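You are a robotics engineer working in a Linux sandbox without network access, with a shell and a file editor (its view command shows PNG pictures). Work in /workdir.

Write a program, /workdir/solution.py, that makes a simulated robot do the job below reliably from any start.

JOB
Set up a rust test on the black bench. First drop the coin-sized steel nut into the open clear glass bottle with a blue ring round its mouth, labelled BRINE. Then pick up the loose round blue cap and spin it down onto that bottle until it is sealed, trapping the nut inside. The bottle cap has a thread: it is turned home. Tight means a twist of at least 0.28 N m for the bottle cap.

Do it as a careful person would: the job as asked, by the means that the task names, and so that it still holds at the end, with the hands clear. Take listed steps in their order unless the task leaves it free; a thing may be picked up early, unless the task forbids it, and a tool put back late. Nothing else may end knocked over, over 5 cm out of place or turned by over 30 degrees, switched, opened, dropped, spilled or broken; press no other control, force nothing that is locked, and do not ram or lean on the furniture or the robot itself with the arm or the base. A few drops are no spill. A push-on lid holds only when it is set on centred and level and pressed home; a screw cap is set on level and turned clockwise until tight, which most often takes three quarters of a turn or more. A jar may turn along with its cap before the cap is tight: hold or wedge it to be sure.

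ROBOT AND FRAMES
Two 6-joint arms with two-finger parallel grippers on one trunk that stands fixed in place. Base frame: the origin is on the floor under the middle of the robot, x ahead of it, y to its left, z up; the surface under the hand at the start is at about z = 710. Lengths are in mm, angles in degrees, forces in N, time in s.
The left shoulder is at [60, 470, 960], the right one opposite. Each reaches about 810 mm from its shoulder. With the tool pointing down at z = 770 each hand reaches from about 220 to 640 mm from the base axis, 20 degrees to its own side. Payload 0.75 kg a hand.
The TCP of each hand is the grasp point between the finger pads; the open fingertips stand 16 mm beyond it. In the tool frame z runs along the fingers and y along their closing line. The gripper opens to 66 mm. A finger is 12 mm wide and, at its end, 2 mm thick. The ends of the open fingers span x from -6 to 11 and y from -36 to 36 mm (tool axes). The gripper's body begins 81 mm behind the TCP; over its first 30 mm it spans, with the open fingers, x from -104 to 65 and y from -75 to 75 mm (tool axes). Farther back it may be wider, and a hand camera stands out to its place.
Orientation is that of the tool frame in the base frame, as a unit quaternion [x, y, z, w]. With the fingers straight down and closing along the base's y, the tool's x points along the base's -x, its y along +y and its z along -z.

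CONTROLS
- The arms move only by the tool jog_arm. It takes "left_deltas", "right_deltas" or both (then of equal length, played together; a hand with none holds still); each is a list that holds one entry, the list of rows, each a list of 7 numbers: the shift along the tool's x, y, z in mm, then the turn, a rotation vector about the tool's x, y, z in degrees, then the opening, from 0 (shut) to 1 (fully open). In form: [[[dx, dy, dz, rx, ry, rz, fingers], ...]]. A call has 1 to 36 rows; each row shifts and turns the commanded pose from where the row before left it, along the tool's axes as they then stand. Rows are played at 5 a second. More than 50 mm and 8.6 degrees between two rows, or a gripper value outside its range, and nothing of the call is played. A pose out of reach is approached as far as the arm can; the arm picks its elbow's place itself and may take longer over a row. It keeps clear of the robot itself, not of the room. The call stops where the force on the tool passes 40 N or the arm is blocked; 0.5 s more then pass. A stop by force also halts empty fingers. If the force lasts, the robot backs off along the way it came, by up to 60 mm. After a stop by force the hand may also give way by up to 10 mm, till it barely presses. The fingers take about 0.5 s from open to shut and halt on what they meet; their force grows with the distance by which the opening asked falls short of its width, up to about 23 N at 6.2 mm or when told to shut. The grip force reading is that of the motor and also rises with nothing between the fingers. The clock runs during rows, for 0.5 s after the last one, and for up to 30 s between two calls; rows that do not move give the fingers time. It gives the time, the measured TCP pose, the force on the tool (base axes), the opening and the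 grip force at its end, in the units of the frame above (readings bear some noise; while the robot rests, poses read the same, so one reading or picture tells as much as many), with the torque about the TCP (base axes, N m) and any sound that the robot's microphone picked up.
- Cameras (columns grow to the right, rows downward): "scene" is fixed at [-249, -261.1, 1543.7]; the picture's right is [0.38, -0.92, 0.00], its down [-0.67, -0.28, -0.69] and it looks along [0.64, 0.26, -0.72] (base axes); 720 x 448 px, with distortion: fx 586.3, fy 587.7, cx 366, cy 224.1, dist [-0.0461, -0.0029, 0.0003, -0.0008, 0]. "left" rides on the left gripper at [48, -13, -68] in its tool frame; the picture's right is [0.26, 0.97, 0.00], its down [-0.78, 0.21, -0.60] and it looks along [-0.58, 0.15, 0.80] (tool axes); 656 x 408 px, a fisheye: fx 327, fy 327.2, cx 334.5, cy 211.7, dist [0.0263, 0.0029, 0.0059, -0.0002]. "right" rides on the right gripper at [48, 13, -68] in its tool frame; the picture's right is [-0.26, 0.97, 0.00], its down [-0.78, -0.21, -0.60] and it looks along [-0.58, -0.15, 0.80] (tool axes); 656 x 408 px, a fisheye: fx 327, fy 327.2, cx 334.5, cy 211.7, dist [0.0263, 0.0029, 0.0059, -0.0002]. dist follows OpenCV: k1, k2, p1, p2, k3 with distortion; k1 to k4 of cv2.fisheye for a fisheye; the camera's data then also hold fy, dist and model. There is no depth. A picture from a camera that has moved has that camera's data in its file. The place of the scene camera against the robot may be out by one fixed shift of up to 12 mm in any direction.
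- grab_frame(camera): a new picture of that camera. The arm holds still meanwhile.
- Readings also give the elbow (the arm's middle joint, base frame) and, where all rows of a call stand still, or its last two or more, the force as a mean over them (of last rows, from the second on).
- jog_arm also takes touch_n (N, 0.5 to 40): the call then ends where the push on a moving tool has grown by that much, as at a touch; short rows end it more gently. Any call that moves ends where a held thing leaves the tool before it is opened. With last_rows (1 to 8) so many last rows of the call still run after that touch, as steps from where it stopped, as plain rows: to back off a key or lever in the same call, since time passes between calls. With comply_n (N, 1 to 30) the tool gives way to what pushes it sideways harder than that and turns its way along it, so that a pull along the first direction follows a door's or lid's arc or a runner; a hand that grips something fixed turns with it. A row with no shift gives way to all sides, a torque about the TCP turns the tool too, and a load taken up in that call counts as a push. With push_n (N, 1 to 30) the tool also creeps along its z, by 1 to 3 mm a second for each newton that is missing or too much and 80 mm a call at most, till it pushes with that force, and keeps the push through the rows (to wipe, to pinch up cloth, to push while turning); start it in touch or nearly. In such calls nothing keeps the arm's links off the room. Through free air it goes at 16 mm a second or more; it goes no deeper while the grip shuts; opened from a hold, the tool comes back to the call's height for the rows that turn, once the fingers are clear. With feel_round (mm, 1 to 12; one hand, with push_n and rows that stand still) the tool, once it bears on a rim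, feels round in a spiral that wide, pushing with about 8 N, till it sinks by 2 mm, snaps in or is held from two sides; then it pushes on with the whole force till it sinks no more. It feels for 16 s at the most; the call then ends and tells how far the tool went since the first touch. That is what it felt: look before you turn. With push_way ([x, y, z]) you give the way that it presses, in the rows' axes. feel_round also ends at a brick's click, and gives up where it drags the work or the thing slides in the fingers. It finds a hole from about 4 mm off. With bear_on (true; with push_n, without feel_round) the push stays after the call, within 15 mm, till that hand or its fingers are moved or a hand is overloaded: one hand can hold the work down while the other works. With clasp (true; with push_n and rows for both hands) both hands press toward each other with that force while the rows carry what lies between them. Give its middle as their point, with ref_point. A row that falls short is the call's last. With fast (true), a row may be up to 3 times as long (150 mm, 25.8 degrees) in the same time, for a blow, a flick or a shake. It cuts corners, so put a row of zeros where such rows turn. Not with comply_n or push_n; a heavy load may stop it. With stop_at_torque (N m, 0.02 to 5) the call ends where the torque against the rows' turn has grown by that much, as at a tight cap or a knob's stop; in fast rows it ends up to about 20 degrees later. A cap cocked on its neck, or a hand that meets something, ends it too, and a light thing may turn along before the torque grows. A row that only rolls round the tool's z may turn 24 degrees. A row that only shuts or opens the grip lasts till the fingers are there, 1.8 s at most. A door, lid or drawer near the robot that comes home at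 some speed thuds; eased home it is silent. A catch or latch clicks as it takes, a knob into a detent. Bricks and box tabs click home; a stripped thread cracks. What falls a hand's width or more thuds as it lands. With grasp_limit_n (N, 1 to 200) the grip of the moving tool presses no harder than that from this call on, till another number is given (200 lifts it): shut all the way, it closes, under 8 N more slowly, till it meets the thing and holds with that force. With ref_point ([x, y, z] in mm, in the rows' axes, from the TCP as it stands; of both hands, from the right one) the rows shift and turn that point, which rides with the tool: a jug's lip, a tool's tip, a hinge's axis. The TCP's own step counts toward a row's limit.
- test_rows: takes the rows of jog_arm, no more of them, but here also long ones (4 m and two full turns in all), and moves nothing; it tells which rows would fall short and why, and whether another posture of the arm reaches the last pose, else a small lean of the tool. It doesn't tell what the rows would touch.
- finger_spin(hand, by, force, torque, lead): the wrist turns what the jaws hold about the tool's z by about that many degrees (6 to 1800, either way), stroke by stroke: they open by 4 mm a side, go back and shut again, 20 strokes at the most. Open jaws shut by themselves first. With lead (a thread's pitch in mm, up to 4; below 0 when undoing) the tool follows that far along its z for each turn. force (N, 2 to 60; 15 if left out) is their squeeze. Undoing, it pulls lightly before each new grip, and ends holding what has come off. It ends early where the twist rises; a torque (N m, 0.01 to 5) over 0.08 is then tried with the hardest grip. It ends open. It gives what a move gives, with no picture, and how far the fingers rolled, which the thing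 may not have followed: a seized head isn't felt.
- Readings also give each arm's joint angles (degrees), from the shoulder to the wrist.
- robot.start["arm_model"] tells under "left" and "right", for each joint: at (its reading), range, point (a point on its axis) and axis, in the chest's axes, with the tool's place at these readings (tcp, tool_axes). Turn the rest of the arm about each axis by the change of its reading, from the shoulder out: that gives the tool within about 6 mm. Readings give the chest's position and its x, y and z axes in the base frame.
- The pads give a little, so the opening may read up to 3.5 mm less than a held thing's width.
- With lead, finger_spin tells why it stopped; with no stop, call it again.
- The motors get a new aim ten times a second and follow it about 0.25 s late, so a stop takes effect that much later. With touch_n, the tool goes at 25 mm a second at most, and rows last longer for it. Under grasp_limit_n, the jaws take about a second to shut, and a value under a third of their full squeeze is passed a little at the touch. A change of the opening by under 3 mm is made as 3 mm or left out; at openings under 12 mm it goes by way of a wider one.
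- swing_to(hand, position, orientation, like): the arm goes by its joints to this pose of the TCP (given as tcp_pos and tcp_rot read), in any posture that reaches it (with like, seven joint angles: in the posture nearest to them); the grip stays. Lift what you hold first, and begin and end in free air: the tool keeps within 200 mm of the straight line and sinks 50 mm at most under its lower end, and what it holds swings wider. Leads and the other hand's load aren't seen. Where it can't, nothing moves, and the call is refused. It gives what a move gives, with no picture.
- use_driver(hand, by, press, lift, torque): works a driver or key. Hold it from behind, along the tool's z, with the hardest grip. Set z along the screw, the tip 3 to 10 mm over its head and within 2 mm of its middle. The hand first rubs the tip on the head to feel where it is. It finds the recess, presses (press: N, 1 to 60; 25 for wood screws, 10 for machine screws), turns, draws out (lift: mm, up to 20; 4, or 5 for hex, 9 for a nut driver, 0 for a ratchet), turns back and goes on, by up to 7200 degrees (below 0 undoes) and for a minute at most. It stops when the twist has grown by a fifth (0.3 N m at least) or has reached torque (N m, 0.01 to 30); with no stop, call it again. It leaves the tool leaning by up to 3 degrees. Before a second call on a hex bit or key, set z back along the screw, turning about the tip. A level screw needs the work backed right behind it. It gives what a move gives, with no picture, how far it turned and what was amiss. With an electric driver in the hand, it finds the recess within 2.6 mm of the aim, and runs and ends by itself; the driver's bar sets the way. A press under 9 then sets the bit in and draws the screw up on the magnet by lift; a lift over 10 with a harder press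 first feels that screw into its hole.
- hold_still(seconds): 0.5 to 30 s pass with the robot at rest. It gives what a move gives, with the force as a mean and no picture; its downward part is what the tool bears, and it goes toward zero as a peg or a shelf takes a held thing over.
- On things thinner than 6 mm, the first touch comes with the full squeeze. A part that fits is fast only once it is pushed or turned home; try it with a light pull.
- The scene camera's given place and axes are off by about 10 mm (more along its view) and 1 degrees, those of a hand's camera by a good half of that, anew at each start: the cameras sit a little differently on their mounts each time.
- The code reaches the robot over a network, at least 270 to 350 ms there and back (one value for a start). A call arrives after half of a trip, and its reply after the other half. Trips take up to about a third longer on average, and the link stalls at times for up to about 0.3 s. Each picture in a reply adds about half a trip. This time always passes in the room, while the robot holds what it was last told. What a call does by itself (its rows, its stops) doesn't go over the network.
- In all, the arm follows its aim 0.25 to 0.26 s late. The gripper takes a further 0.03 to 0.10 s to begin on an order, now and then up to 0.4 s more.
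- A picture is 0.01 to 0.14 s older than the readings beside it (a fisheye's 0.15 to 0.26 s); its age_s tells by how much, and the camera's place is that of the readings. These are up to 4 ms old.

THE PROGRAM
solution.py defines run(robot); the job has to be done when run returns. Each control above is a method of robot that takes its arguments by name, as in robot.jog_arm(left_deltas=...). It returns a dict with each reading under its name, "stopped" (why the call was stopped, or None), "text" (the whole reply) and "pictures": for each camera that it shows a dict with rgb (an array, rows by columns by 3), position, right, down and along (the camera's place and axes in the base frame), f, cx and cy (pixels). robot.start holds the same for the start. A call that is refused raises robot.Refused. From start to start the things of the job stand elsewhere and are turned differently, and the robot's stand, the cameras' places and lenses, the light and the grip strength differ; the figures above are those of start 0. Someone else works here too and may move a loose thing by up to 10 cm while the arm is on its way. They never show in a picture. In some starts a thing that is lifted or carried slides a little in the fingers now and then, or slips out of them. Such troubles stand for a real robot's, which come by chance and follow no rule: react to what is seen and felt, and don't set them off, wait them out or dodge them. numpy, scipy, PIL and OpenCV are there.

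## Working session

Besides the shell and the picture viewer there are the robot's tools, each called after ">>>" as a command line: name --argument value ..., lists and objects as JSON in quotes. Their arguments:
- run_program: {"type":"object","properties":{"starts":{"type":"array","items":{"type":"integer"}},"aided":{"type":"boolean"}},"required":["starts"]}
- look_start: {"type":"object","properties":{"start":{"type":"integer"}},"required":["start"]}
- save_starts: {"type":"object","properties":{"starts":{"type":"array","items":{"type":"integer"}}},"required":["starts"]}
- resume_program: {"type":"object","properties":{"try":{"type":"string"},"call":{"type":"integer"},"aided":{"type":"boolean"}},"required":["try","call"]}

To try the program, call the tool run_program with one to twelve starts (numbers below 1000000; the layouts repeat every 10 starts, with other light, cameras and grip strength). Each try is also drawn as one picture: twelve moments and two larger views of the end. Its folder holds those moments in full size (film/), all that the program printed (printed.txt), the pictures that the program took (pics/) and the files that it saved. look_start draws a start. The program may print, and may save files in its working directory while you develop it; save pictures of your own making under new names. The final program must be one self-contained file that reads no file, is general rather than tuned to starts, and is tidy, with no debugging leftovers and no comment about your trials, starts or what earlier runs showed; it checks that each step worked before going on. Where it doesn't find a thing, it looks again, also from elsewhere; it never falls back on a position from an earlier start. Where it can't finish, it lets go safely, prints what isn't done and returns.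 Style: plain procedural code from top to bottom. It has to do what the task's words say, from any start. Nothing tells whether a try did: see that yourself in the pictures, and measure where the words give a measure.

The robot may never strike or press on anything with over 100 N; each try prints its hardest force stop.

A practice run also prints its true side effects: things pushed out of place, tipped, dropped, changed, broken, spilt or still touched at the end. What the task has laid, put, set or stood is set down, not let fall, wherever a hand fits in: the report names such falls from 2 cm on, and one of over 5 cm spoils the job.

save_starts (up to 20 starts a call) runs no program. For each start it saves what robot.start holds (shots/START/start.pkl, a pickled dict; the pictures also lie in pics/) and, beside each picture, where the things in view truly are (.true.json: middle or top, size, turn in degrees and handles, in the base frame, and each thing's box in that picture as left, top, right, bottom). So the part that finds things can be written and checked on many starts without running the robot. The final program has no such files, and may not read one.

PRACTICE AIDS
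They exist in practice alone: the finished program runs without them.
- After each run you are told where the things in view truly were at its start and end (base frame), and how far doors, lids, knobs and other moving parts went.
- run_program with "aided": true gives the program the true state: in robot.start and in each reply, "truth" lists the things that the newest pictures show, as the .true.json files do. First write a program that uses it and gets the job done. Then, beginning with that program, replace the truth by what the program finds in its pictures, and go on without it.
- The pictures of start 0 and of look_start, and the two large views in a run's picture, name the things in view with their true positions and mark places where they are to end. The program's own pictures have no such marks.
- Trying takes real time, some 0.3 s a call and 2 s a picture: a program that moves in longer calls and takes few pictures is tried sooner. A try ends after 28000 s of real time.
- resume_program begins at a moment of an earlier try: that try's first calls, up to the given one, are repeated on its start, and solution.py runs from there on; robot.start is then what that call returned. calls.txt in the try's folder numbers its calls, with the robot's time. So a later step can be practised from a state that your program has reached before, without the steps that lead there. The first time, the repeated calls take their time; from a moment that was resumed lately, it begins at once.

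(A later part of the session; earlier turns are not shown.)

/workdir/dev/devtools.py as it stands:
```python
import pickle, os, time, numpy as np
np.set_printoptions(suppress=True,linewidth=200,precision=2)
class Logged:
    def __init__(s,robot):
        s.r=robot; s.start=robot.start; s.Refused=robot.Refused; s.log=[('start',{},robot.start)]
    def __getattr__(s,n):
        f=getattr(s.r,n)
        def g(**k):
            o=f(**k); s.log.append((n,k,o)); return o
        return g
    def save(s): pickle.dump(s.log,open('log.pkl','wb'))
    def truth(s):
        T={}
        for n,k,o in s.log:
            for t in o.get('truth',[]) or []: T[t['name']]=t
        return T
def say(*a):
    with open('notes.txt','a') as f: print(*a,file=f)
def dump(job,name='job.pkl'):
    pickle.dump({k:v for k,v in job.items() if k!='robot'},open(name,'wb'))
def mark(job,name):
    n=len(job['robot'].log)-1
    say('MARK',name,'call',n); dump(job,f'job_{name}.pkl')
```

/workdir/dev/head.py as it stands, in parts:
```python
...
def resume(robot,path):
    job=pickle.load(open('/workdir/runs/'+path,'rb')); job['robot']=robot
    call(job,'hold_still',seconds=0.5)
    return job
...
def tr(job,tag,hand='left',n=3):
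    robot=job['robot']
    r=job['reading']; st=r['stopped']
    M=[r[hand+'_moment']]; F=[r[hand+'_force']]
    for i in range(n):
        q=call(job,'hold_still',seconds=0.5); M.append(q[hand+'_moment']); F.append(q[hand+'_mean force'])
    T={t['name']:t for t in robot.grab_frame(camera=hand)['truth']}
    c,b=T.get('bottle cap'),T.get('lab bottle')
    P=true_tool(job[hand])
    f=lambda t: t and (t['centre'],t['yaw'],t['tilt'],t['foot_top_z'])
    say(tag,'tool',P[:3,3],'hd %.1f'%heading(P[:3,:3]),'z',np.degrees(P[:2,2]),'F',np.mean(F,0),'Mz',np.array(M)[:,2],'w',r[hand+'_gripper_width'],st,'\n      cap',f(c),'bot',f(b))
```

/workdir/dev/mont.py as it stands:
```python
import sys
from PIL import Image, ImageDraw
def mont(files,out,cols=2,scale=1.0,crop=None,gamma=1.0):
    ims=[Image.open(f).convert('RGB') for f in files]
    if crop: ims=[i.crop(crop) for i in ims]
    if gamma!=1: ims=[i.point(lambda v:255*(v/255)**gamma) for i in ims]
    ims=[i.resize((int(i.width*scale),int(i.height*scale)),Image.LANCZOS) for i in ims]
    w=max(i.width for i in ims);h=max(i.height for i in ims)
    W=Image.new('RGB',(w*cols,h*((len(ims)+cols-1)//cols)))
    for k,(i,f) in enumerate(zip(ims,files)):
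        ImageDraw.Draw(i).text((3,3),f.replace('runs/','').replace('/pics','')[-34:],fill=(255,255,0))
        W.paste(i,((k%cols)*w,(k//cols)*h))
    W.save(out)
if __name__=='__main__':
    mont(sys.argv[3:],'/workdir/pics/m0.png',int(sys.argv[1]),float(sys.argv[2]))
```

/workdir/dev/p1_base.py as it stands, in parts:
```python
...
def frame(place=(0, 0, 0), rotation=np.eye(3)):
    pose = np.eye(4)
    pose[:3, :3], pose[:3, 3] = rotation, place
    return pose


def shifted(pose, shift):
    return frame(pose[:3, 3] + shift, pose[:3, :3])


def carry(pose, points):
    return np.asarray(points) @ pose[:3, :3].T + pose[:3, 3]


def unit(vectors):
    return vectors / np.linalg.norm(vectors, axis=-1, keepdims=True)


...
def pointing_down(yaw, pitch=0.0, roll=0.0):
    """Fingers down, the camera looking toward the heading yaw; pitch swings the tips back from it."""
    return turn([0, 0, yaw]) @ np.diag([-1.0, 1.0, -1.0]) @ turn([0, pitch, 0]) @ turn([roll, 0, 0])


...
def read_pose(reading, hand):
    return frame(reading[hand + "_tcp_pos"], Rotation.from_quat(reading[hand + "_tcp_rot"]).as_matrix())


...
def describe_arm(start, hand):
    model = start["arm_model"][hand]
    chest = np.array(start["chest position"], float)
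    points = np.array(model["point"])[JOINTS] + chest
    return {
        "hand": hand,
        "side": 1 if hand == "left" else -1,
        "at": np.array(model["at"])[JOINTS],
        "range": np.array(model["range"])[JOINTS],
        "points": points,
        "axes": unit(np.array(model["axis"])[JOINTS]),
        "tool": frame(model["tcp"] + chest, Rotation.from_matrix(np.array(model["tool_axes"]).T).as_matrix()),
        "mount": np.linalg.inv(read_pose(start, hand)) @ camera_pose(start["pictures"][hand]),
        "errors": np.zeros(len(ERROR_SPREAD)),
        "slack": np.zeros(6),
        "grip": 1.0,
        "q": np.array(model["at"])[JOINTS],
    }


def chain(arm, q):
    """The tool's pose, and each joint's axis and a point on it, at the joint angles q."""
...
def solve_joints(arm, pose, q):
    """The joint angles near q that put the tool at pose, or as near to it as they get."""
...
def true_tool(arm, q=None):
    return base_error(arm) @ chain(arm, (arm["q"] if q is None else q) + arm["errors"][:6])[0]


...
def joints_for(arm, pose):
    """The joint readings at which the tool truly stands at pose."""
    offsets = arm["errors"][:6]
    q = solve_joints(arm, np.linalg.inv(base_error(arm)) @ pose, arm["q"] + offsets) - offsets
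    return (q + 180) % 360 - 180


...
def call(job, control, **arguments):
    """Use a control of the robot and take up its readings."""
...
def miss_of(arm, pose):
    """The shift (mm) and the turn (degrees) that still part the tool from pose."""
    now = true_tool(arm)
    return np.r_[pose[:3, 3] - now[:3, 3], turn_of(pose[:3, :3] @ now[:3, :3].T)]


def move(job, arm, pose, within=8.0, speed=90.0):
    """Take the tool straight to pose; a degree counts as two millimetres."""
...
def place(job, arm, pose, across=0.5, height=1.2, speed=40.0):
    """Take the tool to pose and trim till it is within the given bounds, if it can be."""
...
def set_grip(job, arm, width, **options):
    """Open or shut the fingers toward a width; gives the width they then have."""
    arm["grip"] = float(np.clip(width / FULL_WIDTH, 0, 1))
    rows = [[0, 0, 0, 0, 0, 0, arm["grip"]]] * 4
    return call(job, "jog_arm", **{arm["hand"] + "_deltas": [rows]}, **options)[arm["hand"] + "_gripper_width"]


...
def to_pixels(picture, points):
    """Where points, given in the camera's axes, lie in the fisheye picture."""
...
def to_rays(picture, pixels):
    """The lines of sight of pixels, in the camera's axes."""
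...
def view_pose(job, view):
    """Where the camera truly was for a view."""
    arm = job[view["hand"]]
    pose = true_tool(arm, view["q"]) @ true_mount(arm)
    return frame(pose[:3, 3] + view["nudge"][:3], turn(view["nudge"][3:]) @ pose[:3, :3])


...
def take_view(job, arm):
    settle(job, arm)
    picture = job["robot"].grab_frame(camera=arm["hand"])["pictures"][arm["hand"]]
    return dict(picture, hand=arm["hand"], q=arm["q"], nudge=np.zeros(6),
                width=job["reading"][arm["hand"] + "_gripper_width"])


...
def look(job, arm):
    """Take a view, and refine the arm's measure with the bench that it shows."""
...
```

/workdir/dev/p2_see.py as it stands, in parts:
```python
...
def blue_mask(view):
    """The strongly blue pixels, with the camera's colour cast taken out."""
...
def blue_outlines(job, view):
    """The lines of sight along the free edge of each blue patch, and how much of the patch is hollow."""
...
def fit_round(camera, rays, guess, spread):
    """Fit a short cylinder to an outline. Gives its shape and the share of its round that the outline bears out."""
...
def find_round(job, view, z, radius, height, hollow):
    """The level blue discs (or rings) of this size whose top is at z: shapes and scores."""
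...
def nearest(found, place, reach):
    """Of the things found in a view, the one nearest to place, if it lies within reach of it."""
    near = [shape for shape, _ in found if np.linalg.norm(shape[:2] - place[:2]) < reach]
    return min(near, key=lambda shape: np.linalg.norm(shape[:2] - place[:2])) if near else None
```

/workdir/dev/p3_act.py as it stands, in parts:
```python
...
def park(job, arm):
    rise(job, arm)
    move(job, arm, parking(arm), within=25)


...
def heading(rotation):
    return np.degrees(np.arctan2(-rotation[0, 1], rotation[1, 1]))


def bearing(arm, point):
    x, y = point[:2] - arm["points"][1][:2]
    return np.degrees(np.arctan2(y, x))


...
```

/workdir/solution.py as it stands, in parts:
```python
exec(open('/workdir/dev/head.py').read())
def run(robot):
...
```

```bash
cd /workdir; cat runs/012_start1/notes.txt runs/012_start1/printed.txt; python3 dev/mont.py 2 1 $(ls runs/012_start1/pics/*right.png | tail -5) $(ls runs/012_start1/pics/*scene.png | tail -1)
```

```text
[ 51.04  -5.32 121.74   0.36  66.05 -13.35]
[ 50.93  -4.92 121.49   0.1   66.23 -12.91] None [-1.49  0.38  0.87  0.4  -0.02  0.43]
[ 48.6  -13.31 134.03  11.96  38.19 -23.79]
[ 48.68 -12.89 133.84  11.89  38.51 -24.19] None [ 0.52 -0.18  1.74  0.5  -0.19 -0.54]
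[  42.92   -6.05  147.62  111.65   24.17 -130.41]
[  43.19   -6.07  147.39  112.44   24.05 -130.96] None [-0.76 -1.95 -1.83 -0.3   0.27  0.07]
[  74.77   14.7   156.2  -163.47   63.53  177.6 ]
Traceback (most recent call last):
  File "solution.py", line 12, in run
    move(job,arm,P)
    ~~~~^^^^^^^^^^^
  File "p1_base", line 230, in move
<run_path>.Unfinished: the right arm did not get where it had to go
```

View /workdir/pics/m0.png

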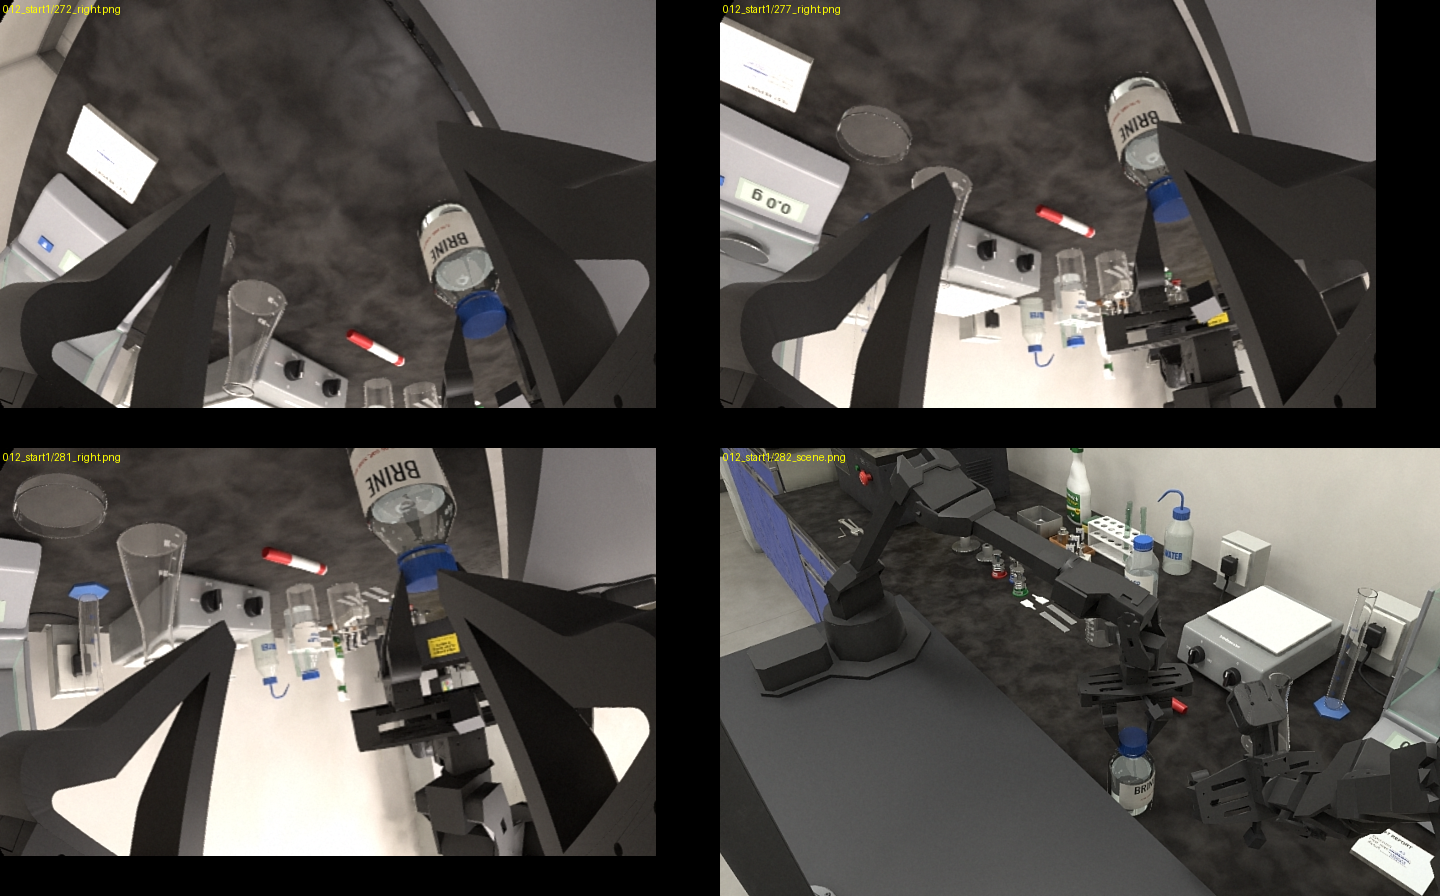

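```bash
cd /workdir; cat > dev/t7.py <<'EOF'
exec(open('/workdir/dev/head.py').read())
job=pickle.load(open('/workdir/runs/011_start1/job_regrip.pkl','rb'))
L=pickle.load(open('/workdir/runs/012_start1/log.pkl','rb'))
V=[];last=None
for n,k,o in L:
    if n!='grab_frame': last=o
    elif k['camera']=='right':
        arm=job['right']; q=solve_joints(arm,read_pose(last,'right'),np.array(last['right_joint angles'])[JOINTS])
        V.append(dict(o['pictures']['right'],hand='right',q=q,nudge=np.zeros(6)))
ims=[]
for v in [V[0],V[2],job['views'][4],job['views'][2]]:
    im=cv2.resize(v['rgb'][...,::-1],None,fx=1,fy=1).copy()
    C=np.linalg.inv(view_pose(job,v))
    for x,z,c in ((140,837,(0,0,255)),(160,837,(0,255,0)),(140,880,(255,0,0)),(178,710,(0,255,255))):
        p=to_pixels(v,carry(C,[[x,y,z] for y in range(-500,500,20)]))
        for u in p: cv2.circle(im,tuple(u.round().astype(int)),1,c,-1)
    ims.append(im)
cv2.imwrite('/workdir/pics/m0.png',np.vstack([np.hstack(ims[:2]),np.hstack(ims[2:])]))
v=V[2]; cam=view_pose(job,v); b=np.array([263.,-21.7])
d=unit(b-cam[:2,3]); s=np.array([d[1],-d[0]])
u,z=np.meshgrid(np.arange(-50,50,0.2),np.arange(880,740,-0.2))
P=np.dstack([b[0]+u*s[0],b[1]+u*s[1],z])
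im=cv2.remap(v['rgb'][...,::-1],to_pixels(v,carry(np.linalg.inv(cam),P)).astype(np.float32),None,cv2.INTER_CUBIC)
for zz in range(750,880,10): cv2.line(im,(0,(880-zz)*5),(30,(880-zz)*5),(0,255,0)); cv2.putText(im,str(zz),(30,(880-zz)*5+4),0,0.4,(0,255,0))
for uu in range(-40,41,10): cv2.line(im,((uu+50)*5,680),((uu+50)*5,700),(0,255,0))
cv2.imwrite('/workdir/pics/m1.png',im); print(cam[:3,3])
EOF
python3 dev/t7.py
```

```text
[ 222.84 -253.95  911.74]
```

View /workdir/pics/m0.png

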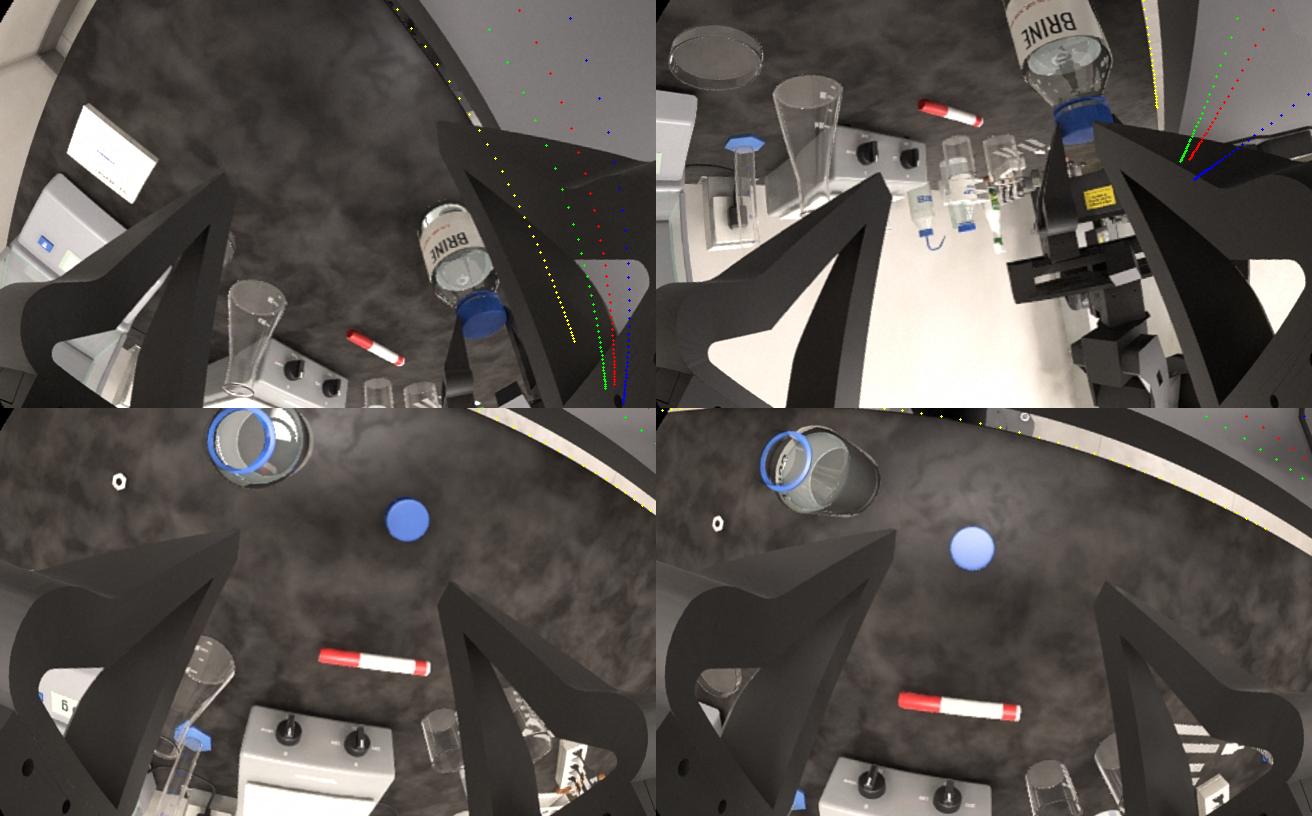

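View /workdir/pics/m1.png

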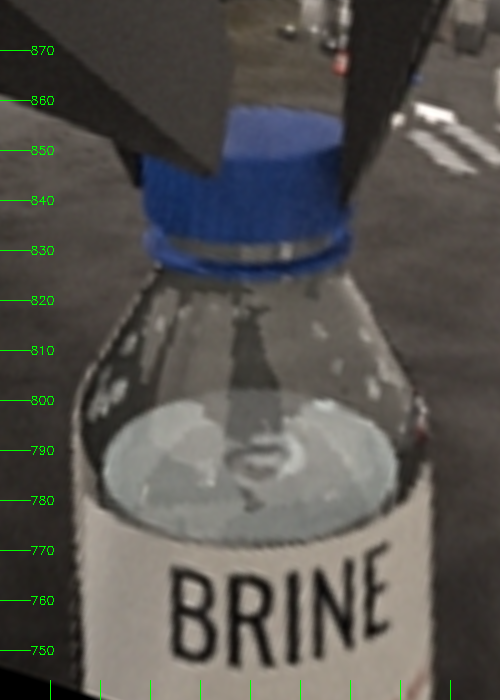

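```bash
cd /workdir; cat >> dev/t7.py <<'EOF'
def ray(v,px):
    c=view_pose(job,v); return c[:3,3], c[:3,:3]@to_rays(v,np.array(px,float))
A=[];B=[]
for v,px in ((V[0],(440,1)),(V[0],(492,115)),(V[2],(547,1)),(V[2],(523,125)),(job['views'][4],(600,15)),(job['views'][2],(560,28))):
    o,d=ray(v,px); n=unit(np.array([d[2],-d[0]])); A.append(n); B.append(n@o[[0,2]])
x=np.linalg.lstsq(np.array(A),np.array(B),rcond=None)[0]; print('edge',x,np.array(A)@x-B)
L=pickle.load(open('/workdir/runs/009_start1/log.pkl','rb'))
W=[]
for n,k,o in L:
    if n!='grab_frame': last=o
    elif k['camera']=='left':
        arm=job['left']; q=solve_joints(arm,read_pose(last,'left'),np.array(last['left_joint angles'])[JOINTS])
        W.append(dict(o['pictures']['left'],hand='left',q=q,nudge=np.zeros(6)))
for v,px in ((W[0],(333,67)),(W[2],(363,108))):
    o,d=ray(v,px)
    for z in (716,750,787): print(z,o+d*(z-o[2])/d[2])
for n,k,o in pickle.load(open('/workdir/runs/008_start1/log.pkl','rb')):
    for t in o.get('truth',[]):
        if t['name']=='nut': last=t
print(last)
EOF
python3 dev/t7.py
```

```text
[ 222.84 -253.95  911.74]
edge [178.9  840.13] [-4.24  3.88  2.61  4.73 -2.01 -4.94]
716 [259.6 -21.3 716. ]
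750 [252.69 -22.98 750.  ]
787 [245.16 -24.8  787.  ]
716 [241.59 -13.85 716.  ]
750 [250.99 -22.36 750.  ]
787 [261.23 -31.61 787.  ]
{'name': 'nut', 'centre': [251.0, -22.0, 718.0], 'size': [19.0, 16.0, 8.0], 'yaw': 179.0, 'tilt': 0, 'foot_top_z': [714.0, 722.0]}
```

```bash
cd /workdir; cat >> dev/head.py <<'EOF'
def level_joints(arm,pose):
    seed=np.array([-arm['side']*bearing(arm,carry(pose,[0,0,-WRIST])),35,125,0,-70,0.])
    return joints_for(dict(arm,q=seed),pose)
def swing(job,arm,q):
    pose,before=chain(arm,q)[0],arm['q']
    r=call(job,'swing_to',hand=arm['hand'],position=pose[:3,3].tolist(),orientation=Rotation.from_matrix(pose[:3,:3]).as_quat().tolist(),like=np.insert(q,2,0).tolist())
    arm['slack']=np.clip(q-arm['q'],-PLAY,PLAY)
    return r
EOF
cat > solution.py <<'EOF'
exec(open('/workdir/dev/head.py').read())
def run(robot):
    robot=Logged(robot)
    try:
        job=resume(robot,'011_start1/job_regrip.pkl')
        L=job['left']; arm=job['right']; b=np.array([263.,-21.7])
        set_grip(job,L,60); park(job,L)
        V=[]
        R=pointing_down(102,-90); d=R[:,2]
        P=frame([*b,817],R)
        q=level_joints(arm,shifted(P,-60*d+130*UP)); say(q,level_joints(arm,P),level_joints(arm,shifted(P,-60*d)))
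        r=swing(job,arm,q); say(r['text'])
        V.append(take_view(job,arm)); robot.grab_frame(camera='scene')
        for back,up in ((60,60),(60,0),(30,0)):
            G=shifted(P,-back*d+up*UP)
            place(job,arm,G,1,1.5)
            say(arm['q'],job['reading']['stopped'],miss_of(arm,G))
            V.append(take_view(job,arm)); robot.grab_frame(camera='scene')
        job['V']=V
        mark(job,'side')
    finally: robot.save()
EOF
```

```text
(no output)
```

>>> resume_program --try "011_start1" --call 227 --aided true

```text
start 1: the program ran to its end; ended at 482 s after 25 calls; force stops 0; side effects: none; picture: runs/013_start1/film.png
truly, at the start (base frame, mm): nut middle [317.0, -183.0, 714.0], turned 170.0 degrees; lab bottle middle [257.0, -18.0, 780.0], turned 13.0 degrees; conical flask middle [530.0, -70.0, 782.0], turned -90.0 degrees; bottle cap middle [300.0, 120.0, 718.0], turned -90.0 degrees; petri dish middle [500.0, -190.0, 717.0], turned -90.0 degrees; stirrer plate stir dial middle [573.0, 55.0, 760.0], turned to 0.0 degrees (shut 0.0, open 180.0); marker cap middle [476.0, 96.0, 718.0], turned -176.0 degrees; pad of report forms middle [490.0, -340.0, 714.0], turned -85.0 degrees; marker pen middle [471.0, 147.0, 719.0], turned -176.0 degrees; measuring cylinder middle [700.0, -90.0, 835.0], turned -90.0 degrees
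truly, at the end (base frame, mm): lab bottle middle [259.0, -22.0, 780.0], turned 0.0 degrees; bottle cap middle [259.0, -22.0, 847.0], turned 124.0 degrees; conical flask middle [530.0, -70.0, 782.0], turned -90.0 degrees; marker cap middle [476.0, 96.0, 718.0], turned -176.0 degrees; petri dish middle [500.0, -190.0, 717.0], turned -90.0 degrees; marker pen middle [471.0, 147.0, 719.0], turned -176.0 degrees; stirrer plate stir dial middle [573.0, 55.0, 760.0], turned to 0.0 degrees (shut 0.0, open 180.0); medium lab beaker middle [510.0, 360.0, 757.0], turned -80.0 degrees; stirrer plate heat dial middle [573.0, 145.0, 760.0], turned to 270.0 degrees (shut 270.0, open 0.0); small lab beaker middle [561.0, 271.0, 748.0], turned -120.0 degrees; first strip end middle [470.0, 454.0, 711.0], turned to 0.0 degrees (shut 0.0, open 90.0); pad of report forms middle [490.0, -340.0, 714.0], turned -85.0 degrees; blue bottle cap middle [660.0, 400.0, 878.0], turned -90.0 degrees; second strip end middle [501.0, 469.0, 711.0], turned to 0.0 degrees (shut 0.0, open 90.0); aluminium strip middle [470.0, 504.0, 711.0], turned -90.0 degrees; third strip end middle [538.0, 457.0, 711.0], turned to 0.0 degrees (shut 0.0, open 90.0)
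truly, parts that move: stirrer plate stir dial turns from 0 (shut) to 180 (open) degrees: 0 at the start, 0 to 0 on the way, 0 at the end; stirrer plate heat dial turns from 270 (shut) to 0 (open) degrees: 270 at the start, 270 to 270 on the way, 270 at the end; lab balance tare button slides from 0 (shut) to 2 (open) mm: -0 at the start, -0 to -0 on the way, -0 at the end; first strip end turns from 0 (shut) to 90 (open) degrees: 0 at the start, 0 to 0 on the way, 0 at the end; second strip end turns from 0 (shut) to 90 (open) degrees: 0 at the start, 0 to 0 on the way, 0 at the end; third strip end turns from 0 (shut) to 90 (open) degrees: 0 at the start, 0 to 0 on the way, 0 at the end
```

```bash
cd /workdir; cat runs/013_start1/notes.txt runs/013_start1/printed.txt; python3 dev/mont.py 2 1 $(ls runs/013_start1/pics/*right.png | tail -4) $(ls runs/013_start1/pics/*scene.png | tail -2)
```

```text
[ 36.66  24.39 126.19 -67.63 -75.63  27.51] [ 45.52  50.56 113.02 -56.98 -78.5   14.16] [ 36.67  49.19 119.49 -65.15 -82.81  10.7 ]
time_s: 456.0
left_tcp_pos: [300.5, 303.1, 1011.6]
left_tcp_rot: [-0.008, 1.0, 0.003, 0.016]
left_force: [8.8, -6.8, 0.3]
left_moment: [-0.09, -0.25, 0.0]
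left_gripper_width: 59.5
left_grip_force: 0.1
left_joint angles: [35.6, -12.5, 0.0, 113.0, -1.3, 78.2, 36.8]
left_elbow: [54.0, 473.9, 1266.0]
right_tcp_pos: [287.3, -79.5, 938.5]
right_tcp_rot: [0.549, -0.467, -0.533, -0.444]
right_force: [3.3, 2.5, 4.7]
right_moment: [-0.24, 0.01, -0.26]
right_gripper_width: 66.1
right_grip_force: 0.1
right_joint angles: [36.5, 24.6, 0.0, 126.1, -67.4, -75.3, 27.4]
right_elbow: [204.1, -362.9, 1208.1]
chest position: [-0.1, 0.0, 960.2]
chest axes: [[1.0, 0.0, 0.0], [0.0, 1.0, 0.0], [0.0, 0.0, 1.0]]
[ 36.72  38.15 123.58 -65.64 -80.48  16.87] None [-0.56 -0.85  0.88 -0.57  0.06 -0.01]
[ 36.59  48.9  119.56 -65.21 -82.34  10.85] None [-0.9   0.07 -0.25  0.36  0.13  0.1 ]
[ 41.07  49.87 116.2  -61.36 -81.08  12.47] None [-0.66  0.31 -0.63 -0.26  0.12 -0.36]
MARK side call 25
```

View /workdir/pics/m0.png

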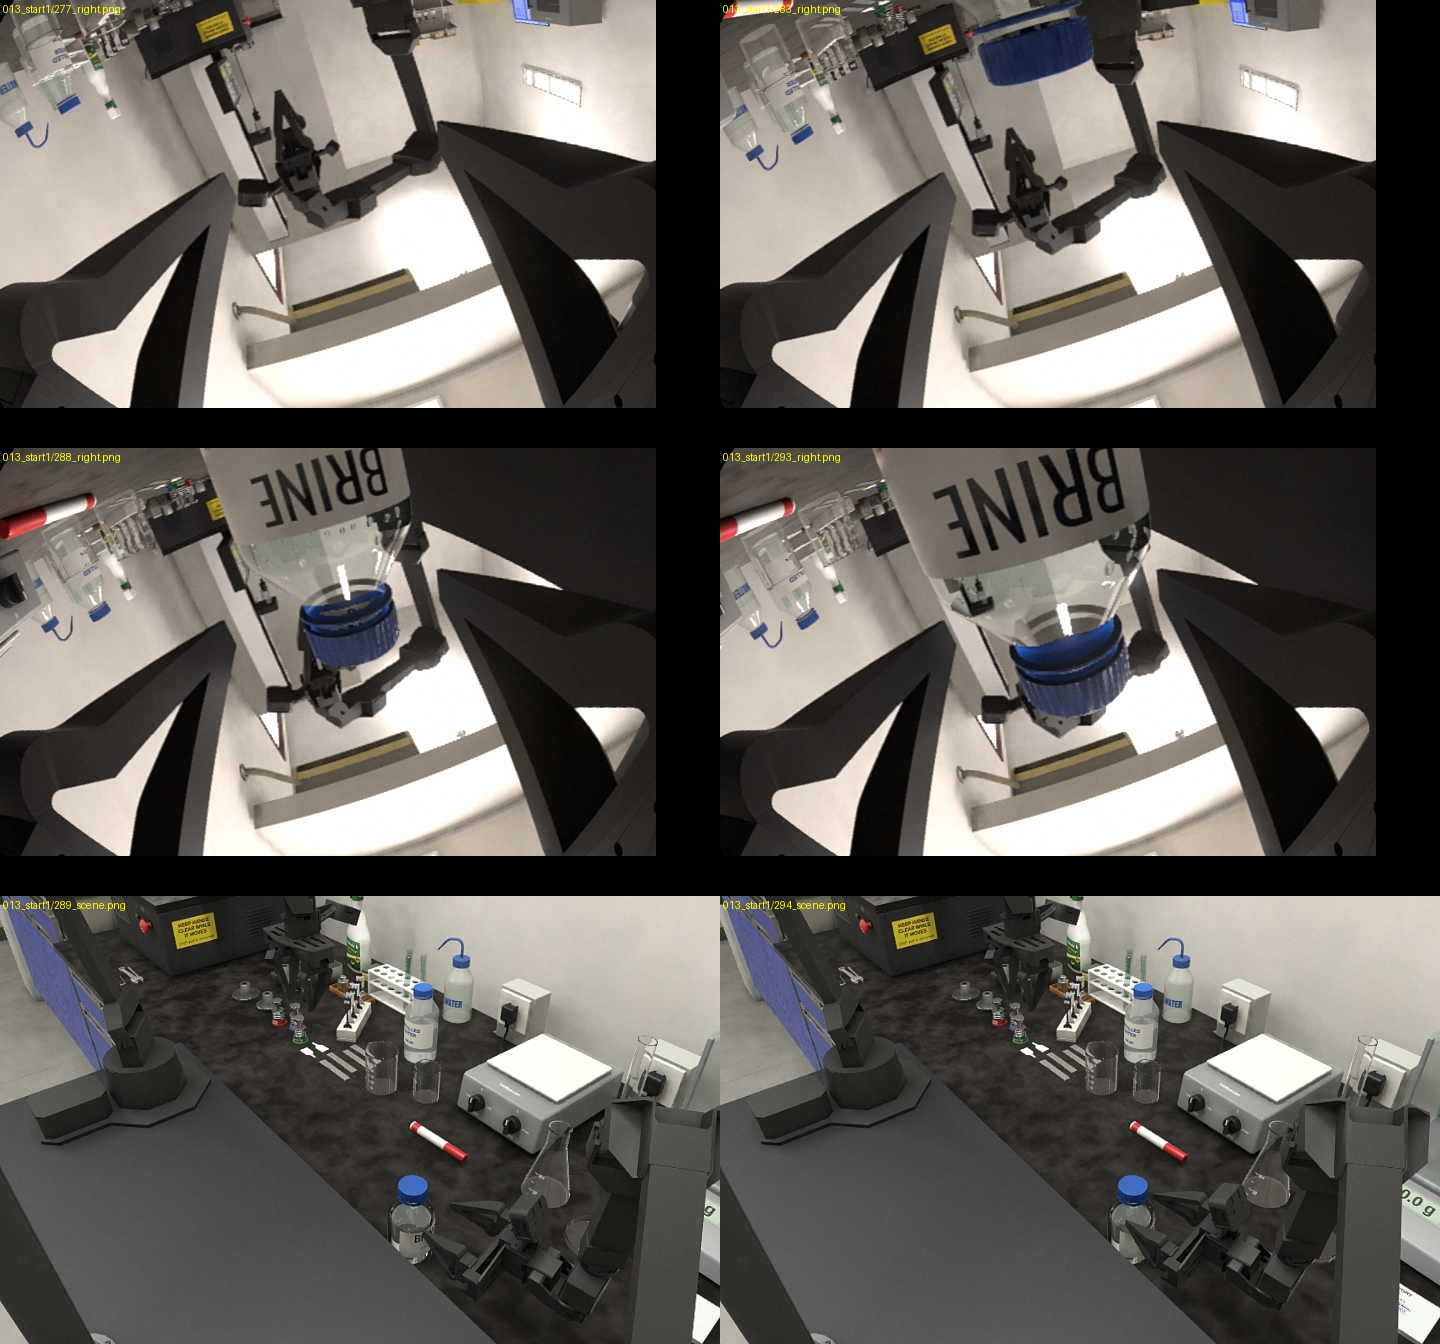

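```bash
cd /workdir; cat > dev/t8.py <<'EOF'
exec(open('/workdir/dev/head.py').read())
job=pickle.load(open('/workdir/runs/013_start1/job_side.pkl','rb'))
ims=[]
b=np.array([263,-22.7])
for v in job['V'][1:]:
    im=v['rgb'][...,::-1].copy()
    cam=view_pose(job,v);C=np.linalg.inv(cam)
    for r,z,c in ((21,855,(0,0,255)),(21,839,(0,255,0)),(21,834,(0,255,255)),(35,798,(255,0,255)),(18.5,826,(255,255,0))):
        a=np.radians(np.arange(0,360,10)); p=to_pixels(v,carry(C,np.c_[b[0]+r*np.cos(a),b[1]+r*np.sin(a),0*a+z]))
        for u in p: cv2.circle(im,tuple(u.round().astype(int)),1,c,-1)
    ims.append(im)
    for rays,e in blue_outlines(job,v):
        print(len(rays),e,fit_round(cam,rays,[*b,855,0,0,21,22],[20,20,20,0.02,0.02,0.02,2]))
ims.append(np.dstack([blue_mask(v)*255]*3))
cv2.imwrite('/workdir/pics/m0.png',np.vstack([np.hstack(ims[:2]),np.hstack(ims[2:])]))
EOF
python3 dev/t8.py
```

```text
276 0.048058801356954395 (array([ 273.34, -121.  ,  852.42,    0.  ,    0.  ,   21.  ,   22.63]), 0.041666666666666664)
209 0.15977961432506882 (array([256.7 ,  29.53, 853.02,   0.  ,   0.  ,  20.99,  23.38]), np.float64(0.02734107997265892))
58 0.08796296296296291 (array([ 285.58, -131.44,  852.45,   -0.  ,    0.  ,   21.  ,   22.65]), 0.041666666666666664)
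413 0.2576411673286134 (array([ 274.01, -120.39,  803.65,    0.  ,    0.  ,   21.  ,   31.78]), 0.08333333333333333)
265 0.31565329883570503 (array([ 249.9 , -123.1 ,  797.41,    0.  ,   -0.  ,   21.  ,   25.94]), 0.041666666666666664)
475 0.2854020979020979 (array([268.16, -90.02, 798.62,   0.  ,   0.  ,  21.  ,  27.16]), 0.08333333333333333)
```

View /workdir/pics/m0.png

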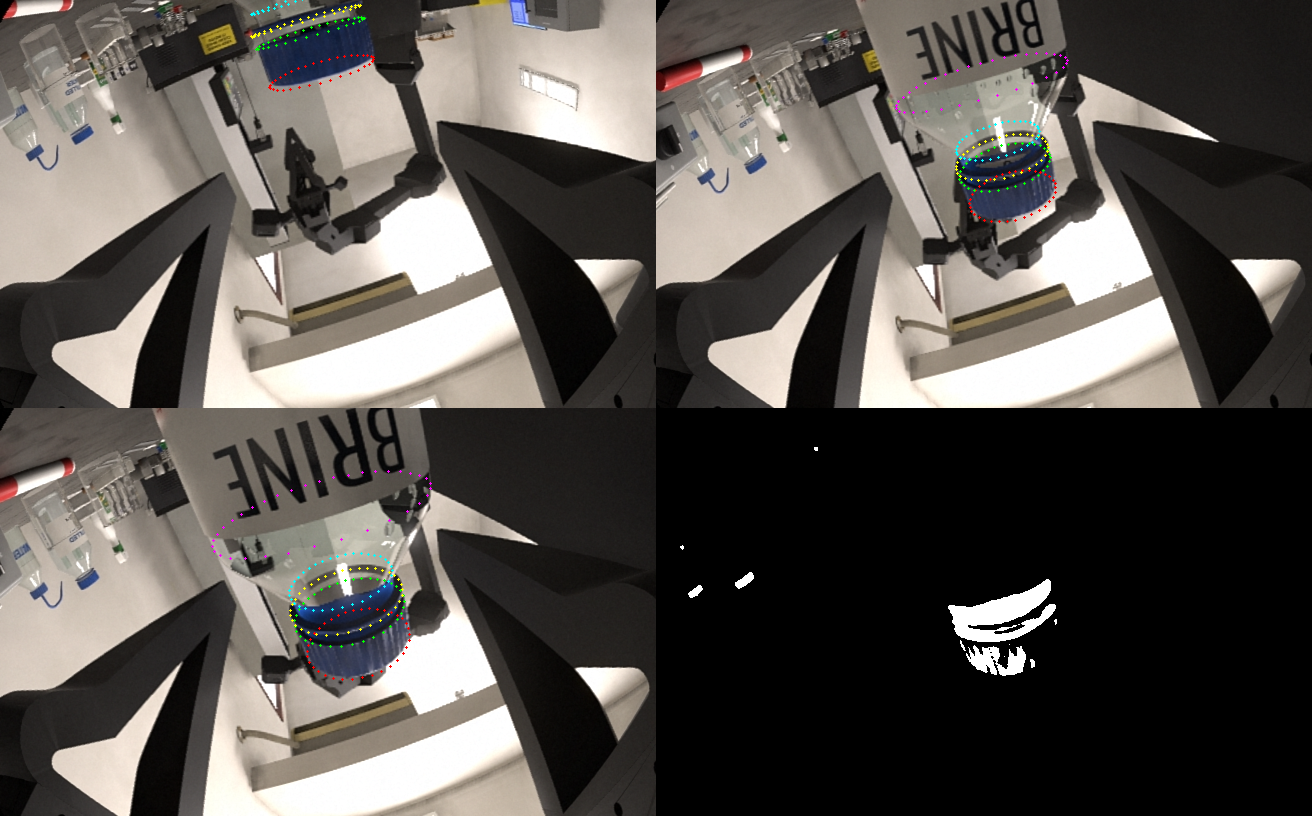

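```bash
cd /workdir; cat > solution.py <<'EOF'
exec(open('/workdir/dev/head.py').read())
def run(robot):
    robot=Logged(robot)
    try:
        job=resume(robot,'013_start1/job_side.pkl')
        L=job['left']; arm=job['right']; b=np.array([263.,-22.7])
        R=pointing_down(102,-90); d=R[:,2]
        P=frame([*b,818],R)
        place(job,arm,shifted(P,-4*d),0.7,1)
        tr(job,'open','right')
        say(set_grip(job,arm,0))
        tr(job,'held','right')
        move(job,L,frame([*b,CLEAR_Z],pointing_down(30)))
        v=look(job,L)
        c=nearest(find_round(job,v,855,21,20,False),b,30); say('cap',c)
        if c is not None: b=c[:2]
        set_grip(job,L,54)
        place(job,L,frame([*b,859],pointing_down(30)))
        say(miss_of(L,frame([*b,859],pointing_down(30))))
        robot.grab_frame(camera='scene');robot.grab_frame(camera='right')
        set_grip(job,L,0)
        tr(job,'gripped')
        mark(job,'both')
        for n in [15,15,15,10,10,10,5,5,5,5,5,5,5,5,5,5,5,5,10,10,10,10,10]:
            r=call(job,'jog_arm',left_deltas=[[[0,0,0,0,0,n/3,0]]*3+[[0,0,0,0,0,0,0]]*1])
            say([(a,b) for a,b in r.items() if 'sound' in a or 'hear' in a],r['right_moment'],r['right_force'],heading(true_tool(arm)[:3,:3]))
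            tr(job,'roll%d'%n,n=2)
        robot.grab_frame(camera='scene');robot.grab_frame(camera='right')
    finally: robot.save()
EOF
```

```text
(no output)
```

>>> resume_program --try "013_start1" --call 252 --aided true

```text
start 1: the program ran to its end; ended at 638 s after 123 calls; force stops 0; side effects: reagent is still touched; reagent/cap is still touched; picture: runs/014_start1/film.png
truly, at the start (base frame, mm): nut middle [317.0, -183.0, 714.0], turned 170.0 degrees; lab bottle middle [257.0, -18.0, 780.0], turned 13.0 degrees; conical flask middle [530.0, -70.0, 782.0], turned -90.0 degrees; bottle cap middle [300.0, 120.0, 718.0], turned -90.0 degrees; petri dish middle [500.0, -190.0, 717.0], turned -90.0 degrees; stirrer plate stir dial middle [573.0, 55.0, 760.0], turned to 0.0 degrees (shut 0.0, open 180.0); marker cap middle [476.0, 96.0, 718.0], turned -176.0 degrees; pad of report forms middle [490.0, -340.0, 714.0], turned -85.0 degrees; marker pen middle [471.0, 147.0, 719.0], turned -176.0 degrees; measuring cylinder middle [700.0, -90.0, 835.0], turned -90.0 degrees
truly, at the end (base frame, mm): lab bottle middle [265.0, -18.0, 780.0], turned -54.0 degrees; bottle cap middle [265.0, -18.0, 845.0], turned -32.0 degrees; marker cap middle [476.0, 96.0, 718.0], turned -176.0 degrees; conical flask middle [530.0, -70.0, 782.0], turned -90.0 degrees; marker pen middle [471.0, 147.0, 719.0], turned -176.0 degrees; petri dish middle [500.0, -190.0, 717.0], turned -90.0 degrees; stirrer plate stir dial middle [573.0, 55.0, 760.0], turned to 0.0 degrees (shut 0.0, open 180.0); stirrer plate heat dial middle [573.0, 145.0, 760.0], turned to 270.0 degrees (shut 270.0, open 0.0); pad of report forms middle [490.0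, -340.0, 714.0], turned -85.0 degrees; small lab beaker middle [561.0, 271.0, 748.0], turned -120.0 degrees; measuring cylinder middle [700.0, -90.0, 835.0], turned -90.0 degrees
truly, parts that move: stirrer plate stir dial turns from 0 (shut) to 180 (open) degrees: 0 at the start, 0 to 0 on the way, 0 at the end; stirrer plate heat dial turns from 270 (shut) to 0 (open) degrees: 270 at the start, 270 to 270 on the way, 270 at the end; lab balance tare button slides from 0 (shut) to 2 (open) mm: -0 at the start, -0 to -0 on the way, -0 at the end; first strip end turns from 0 (shut) to 90 (open) degrees: 0 at the start, 0 to 0 on the way, 0 at the end; second strip end turns from 0 (shut) to 90 (open) degrees: 0 at the start, 0 to 0 on the way, 0 at the end; third strip end turns from 0 (shut) to 90 (open) degrees: 0 at the start, 0 to 0 on the way, 0 at the end
```

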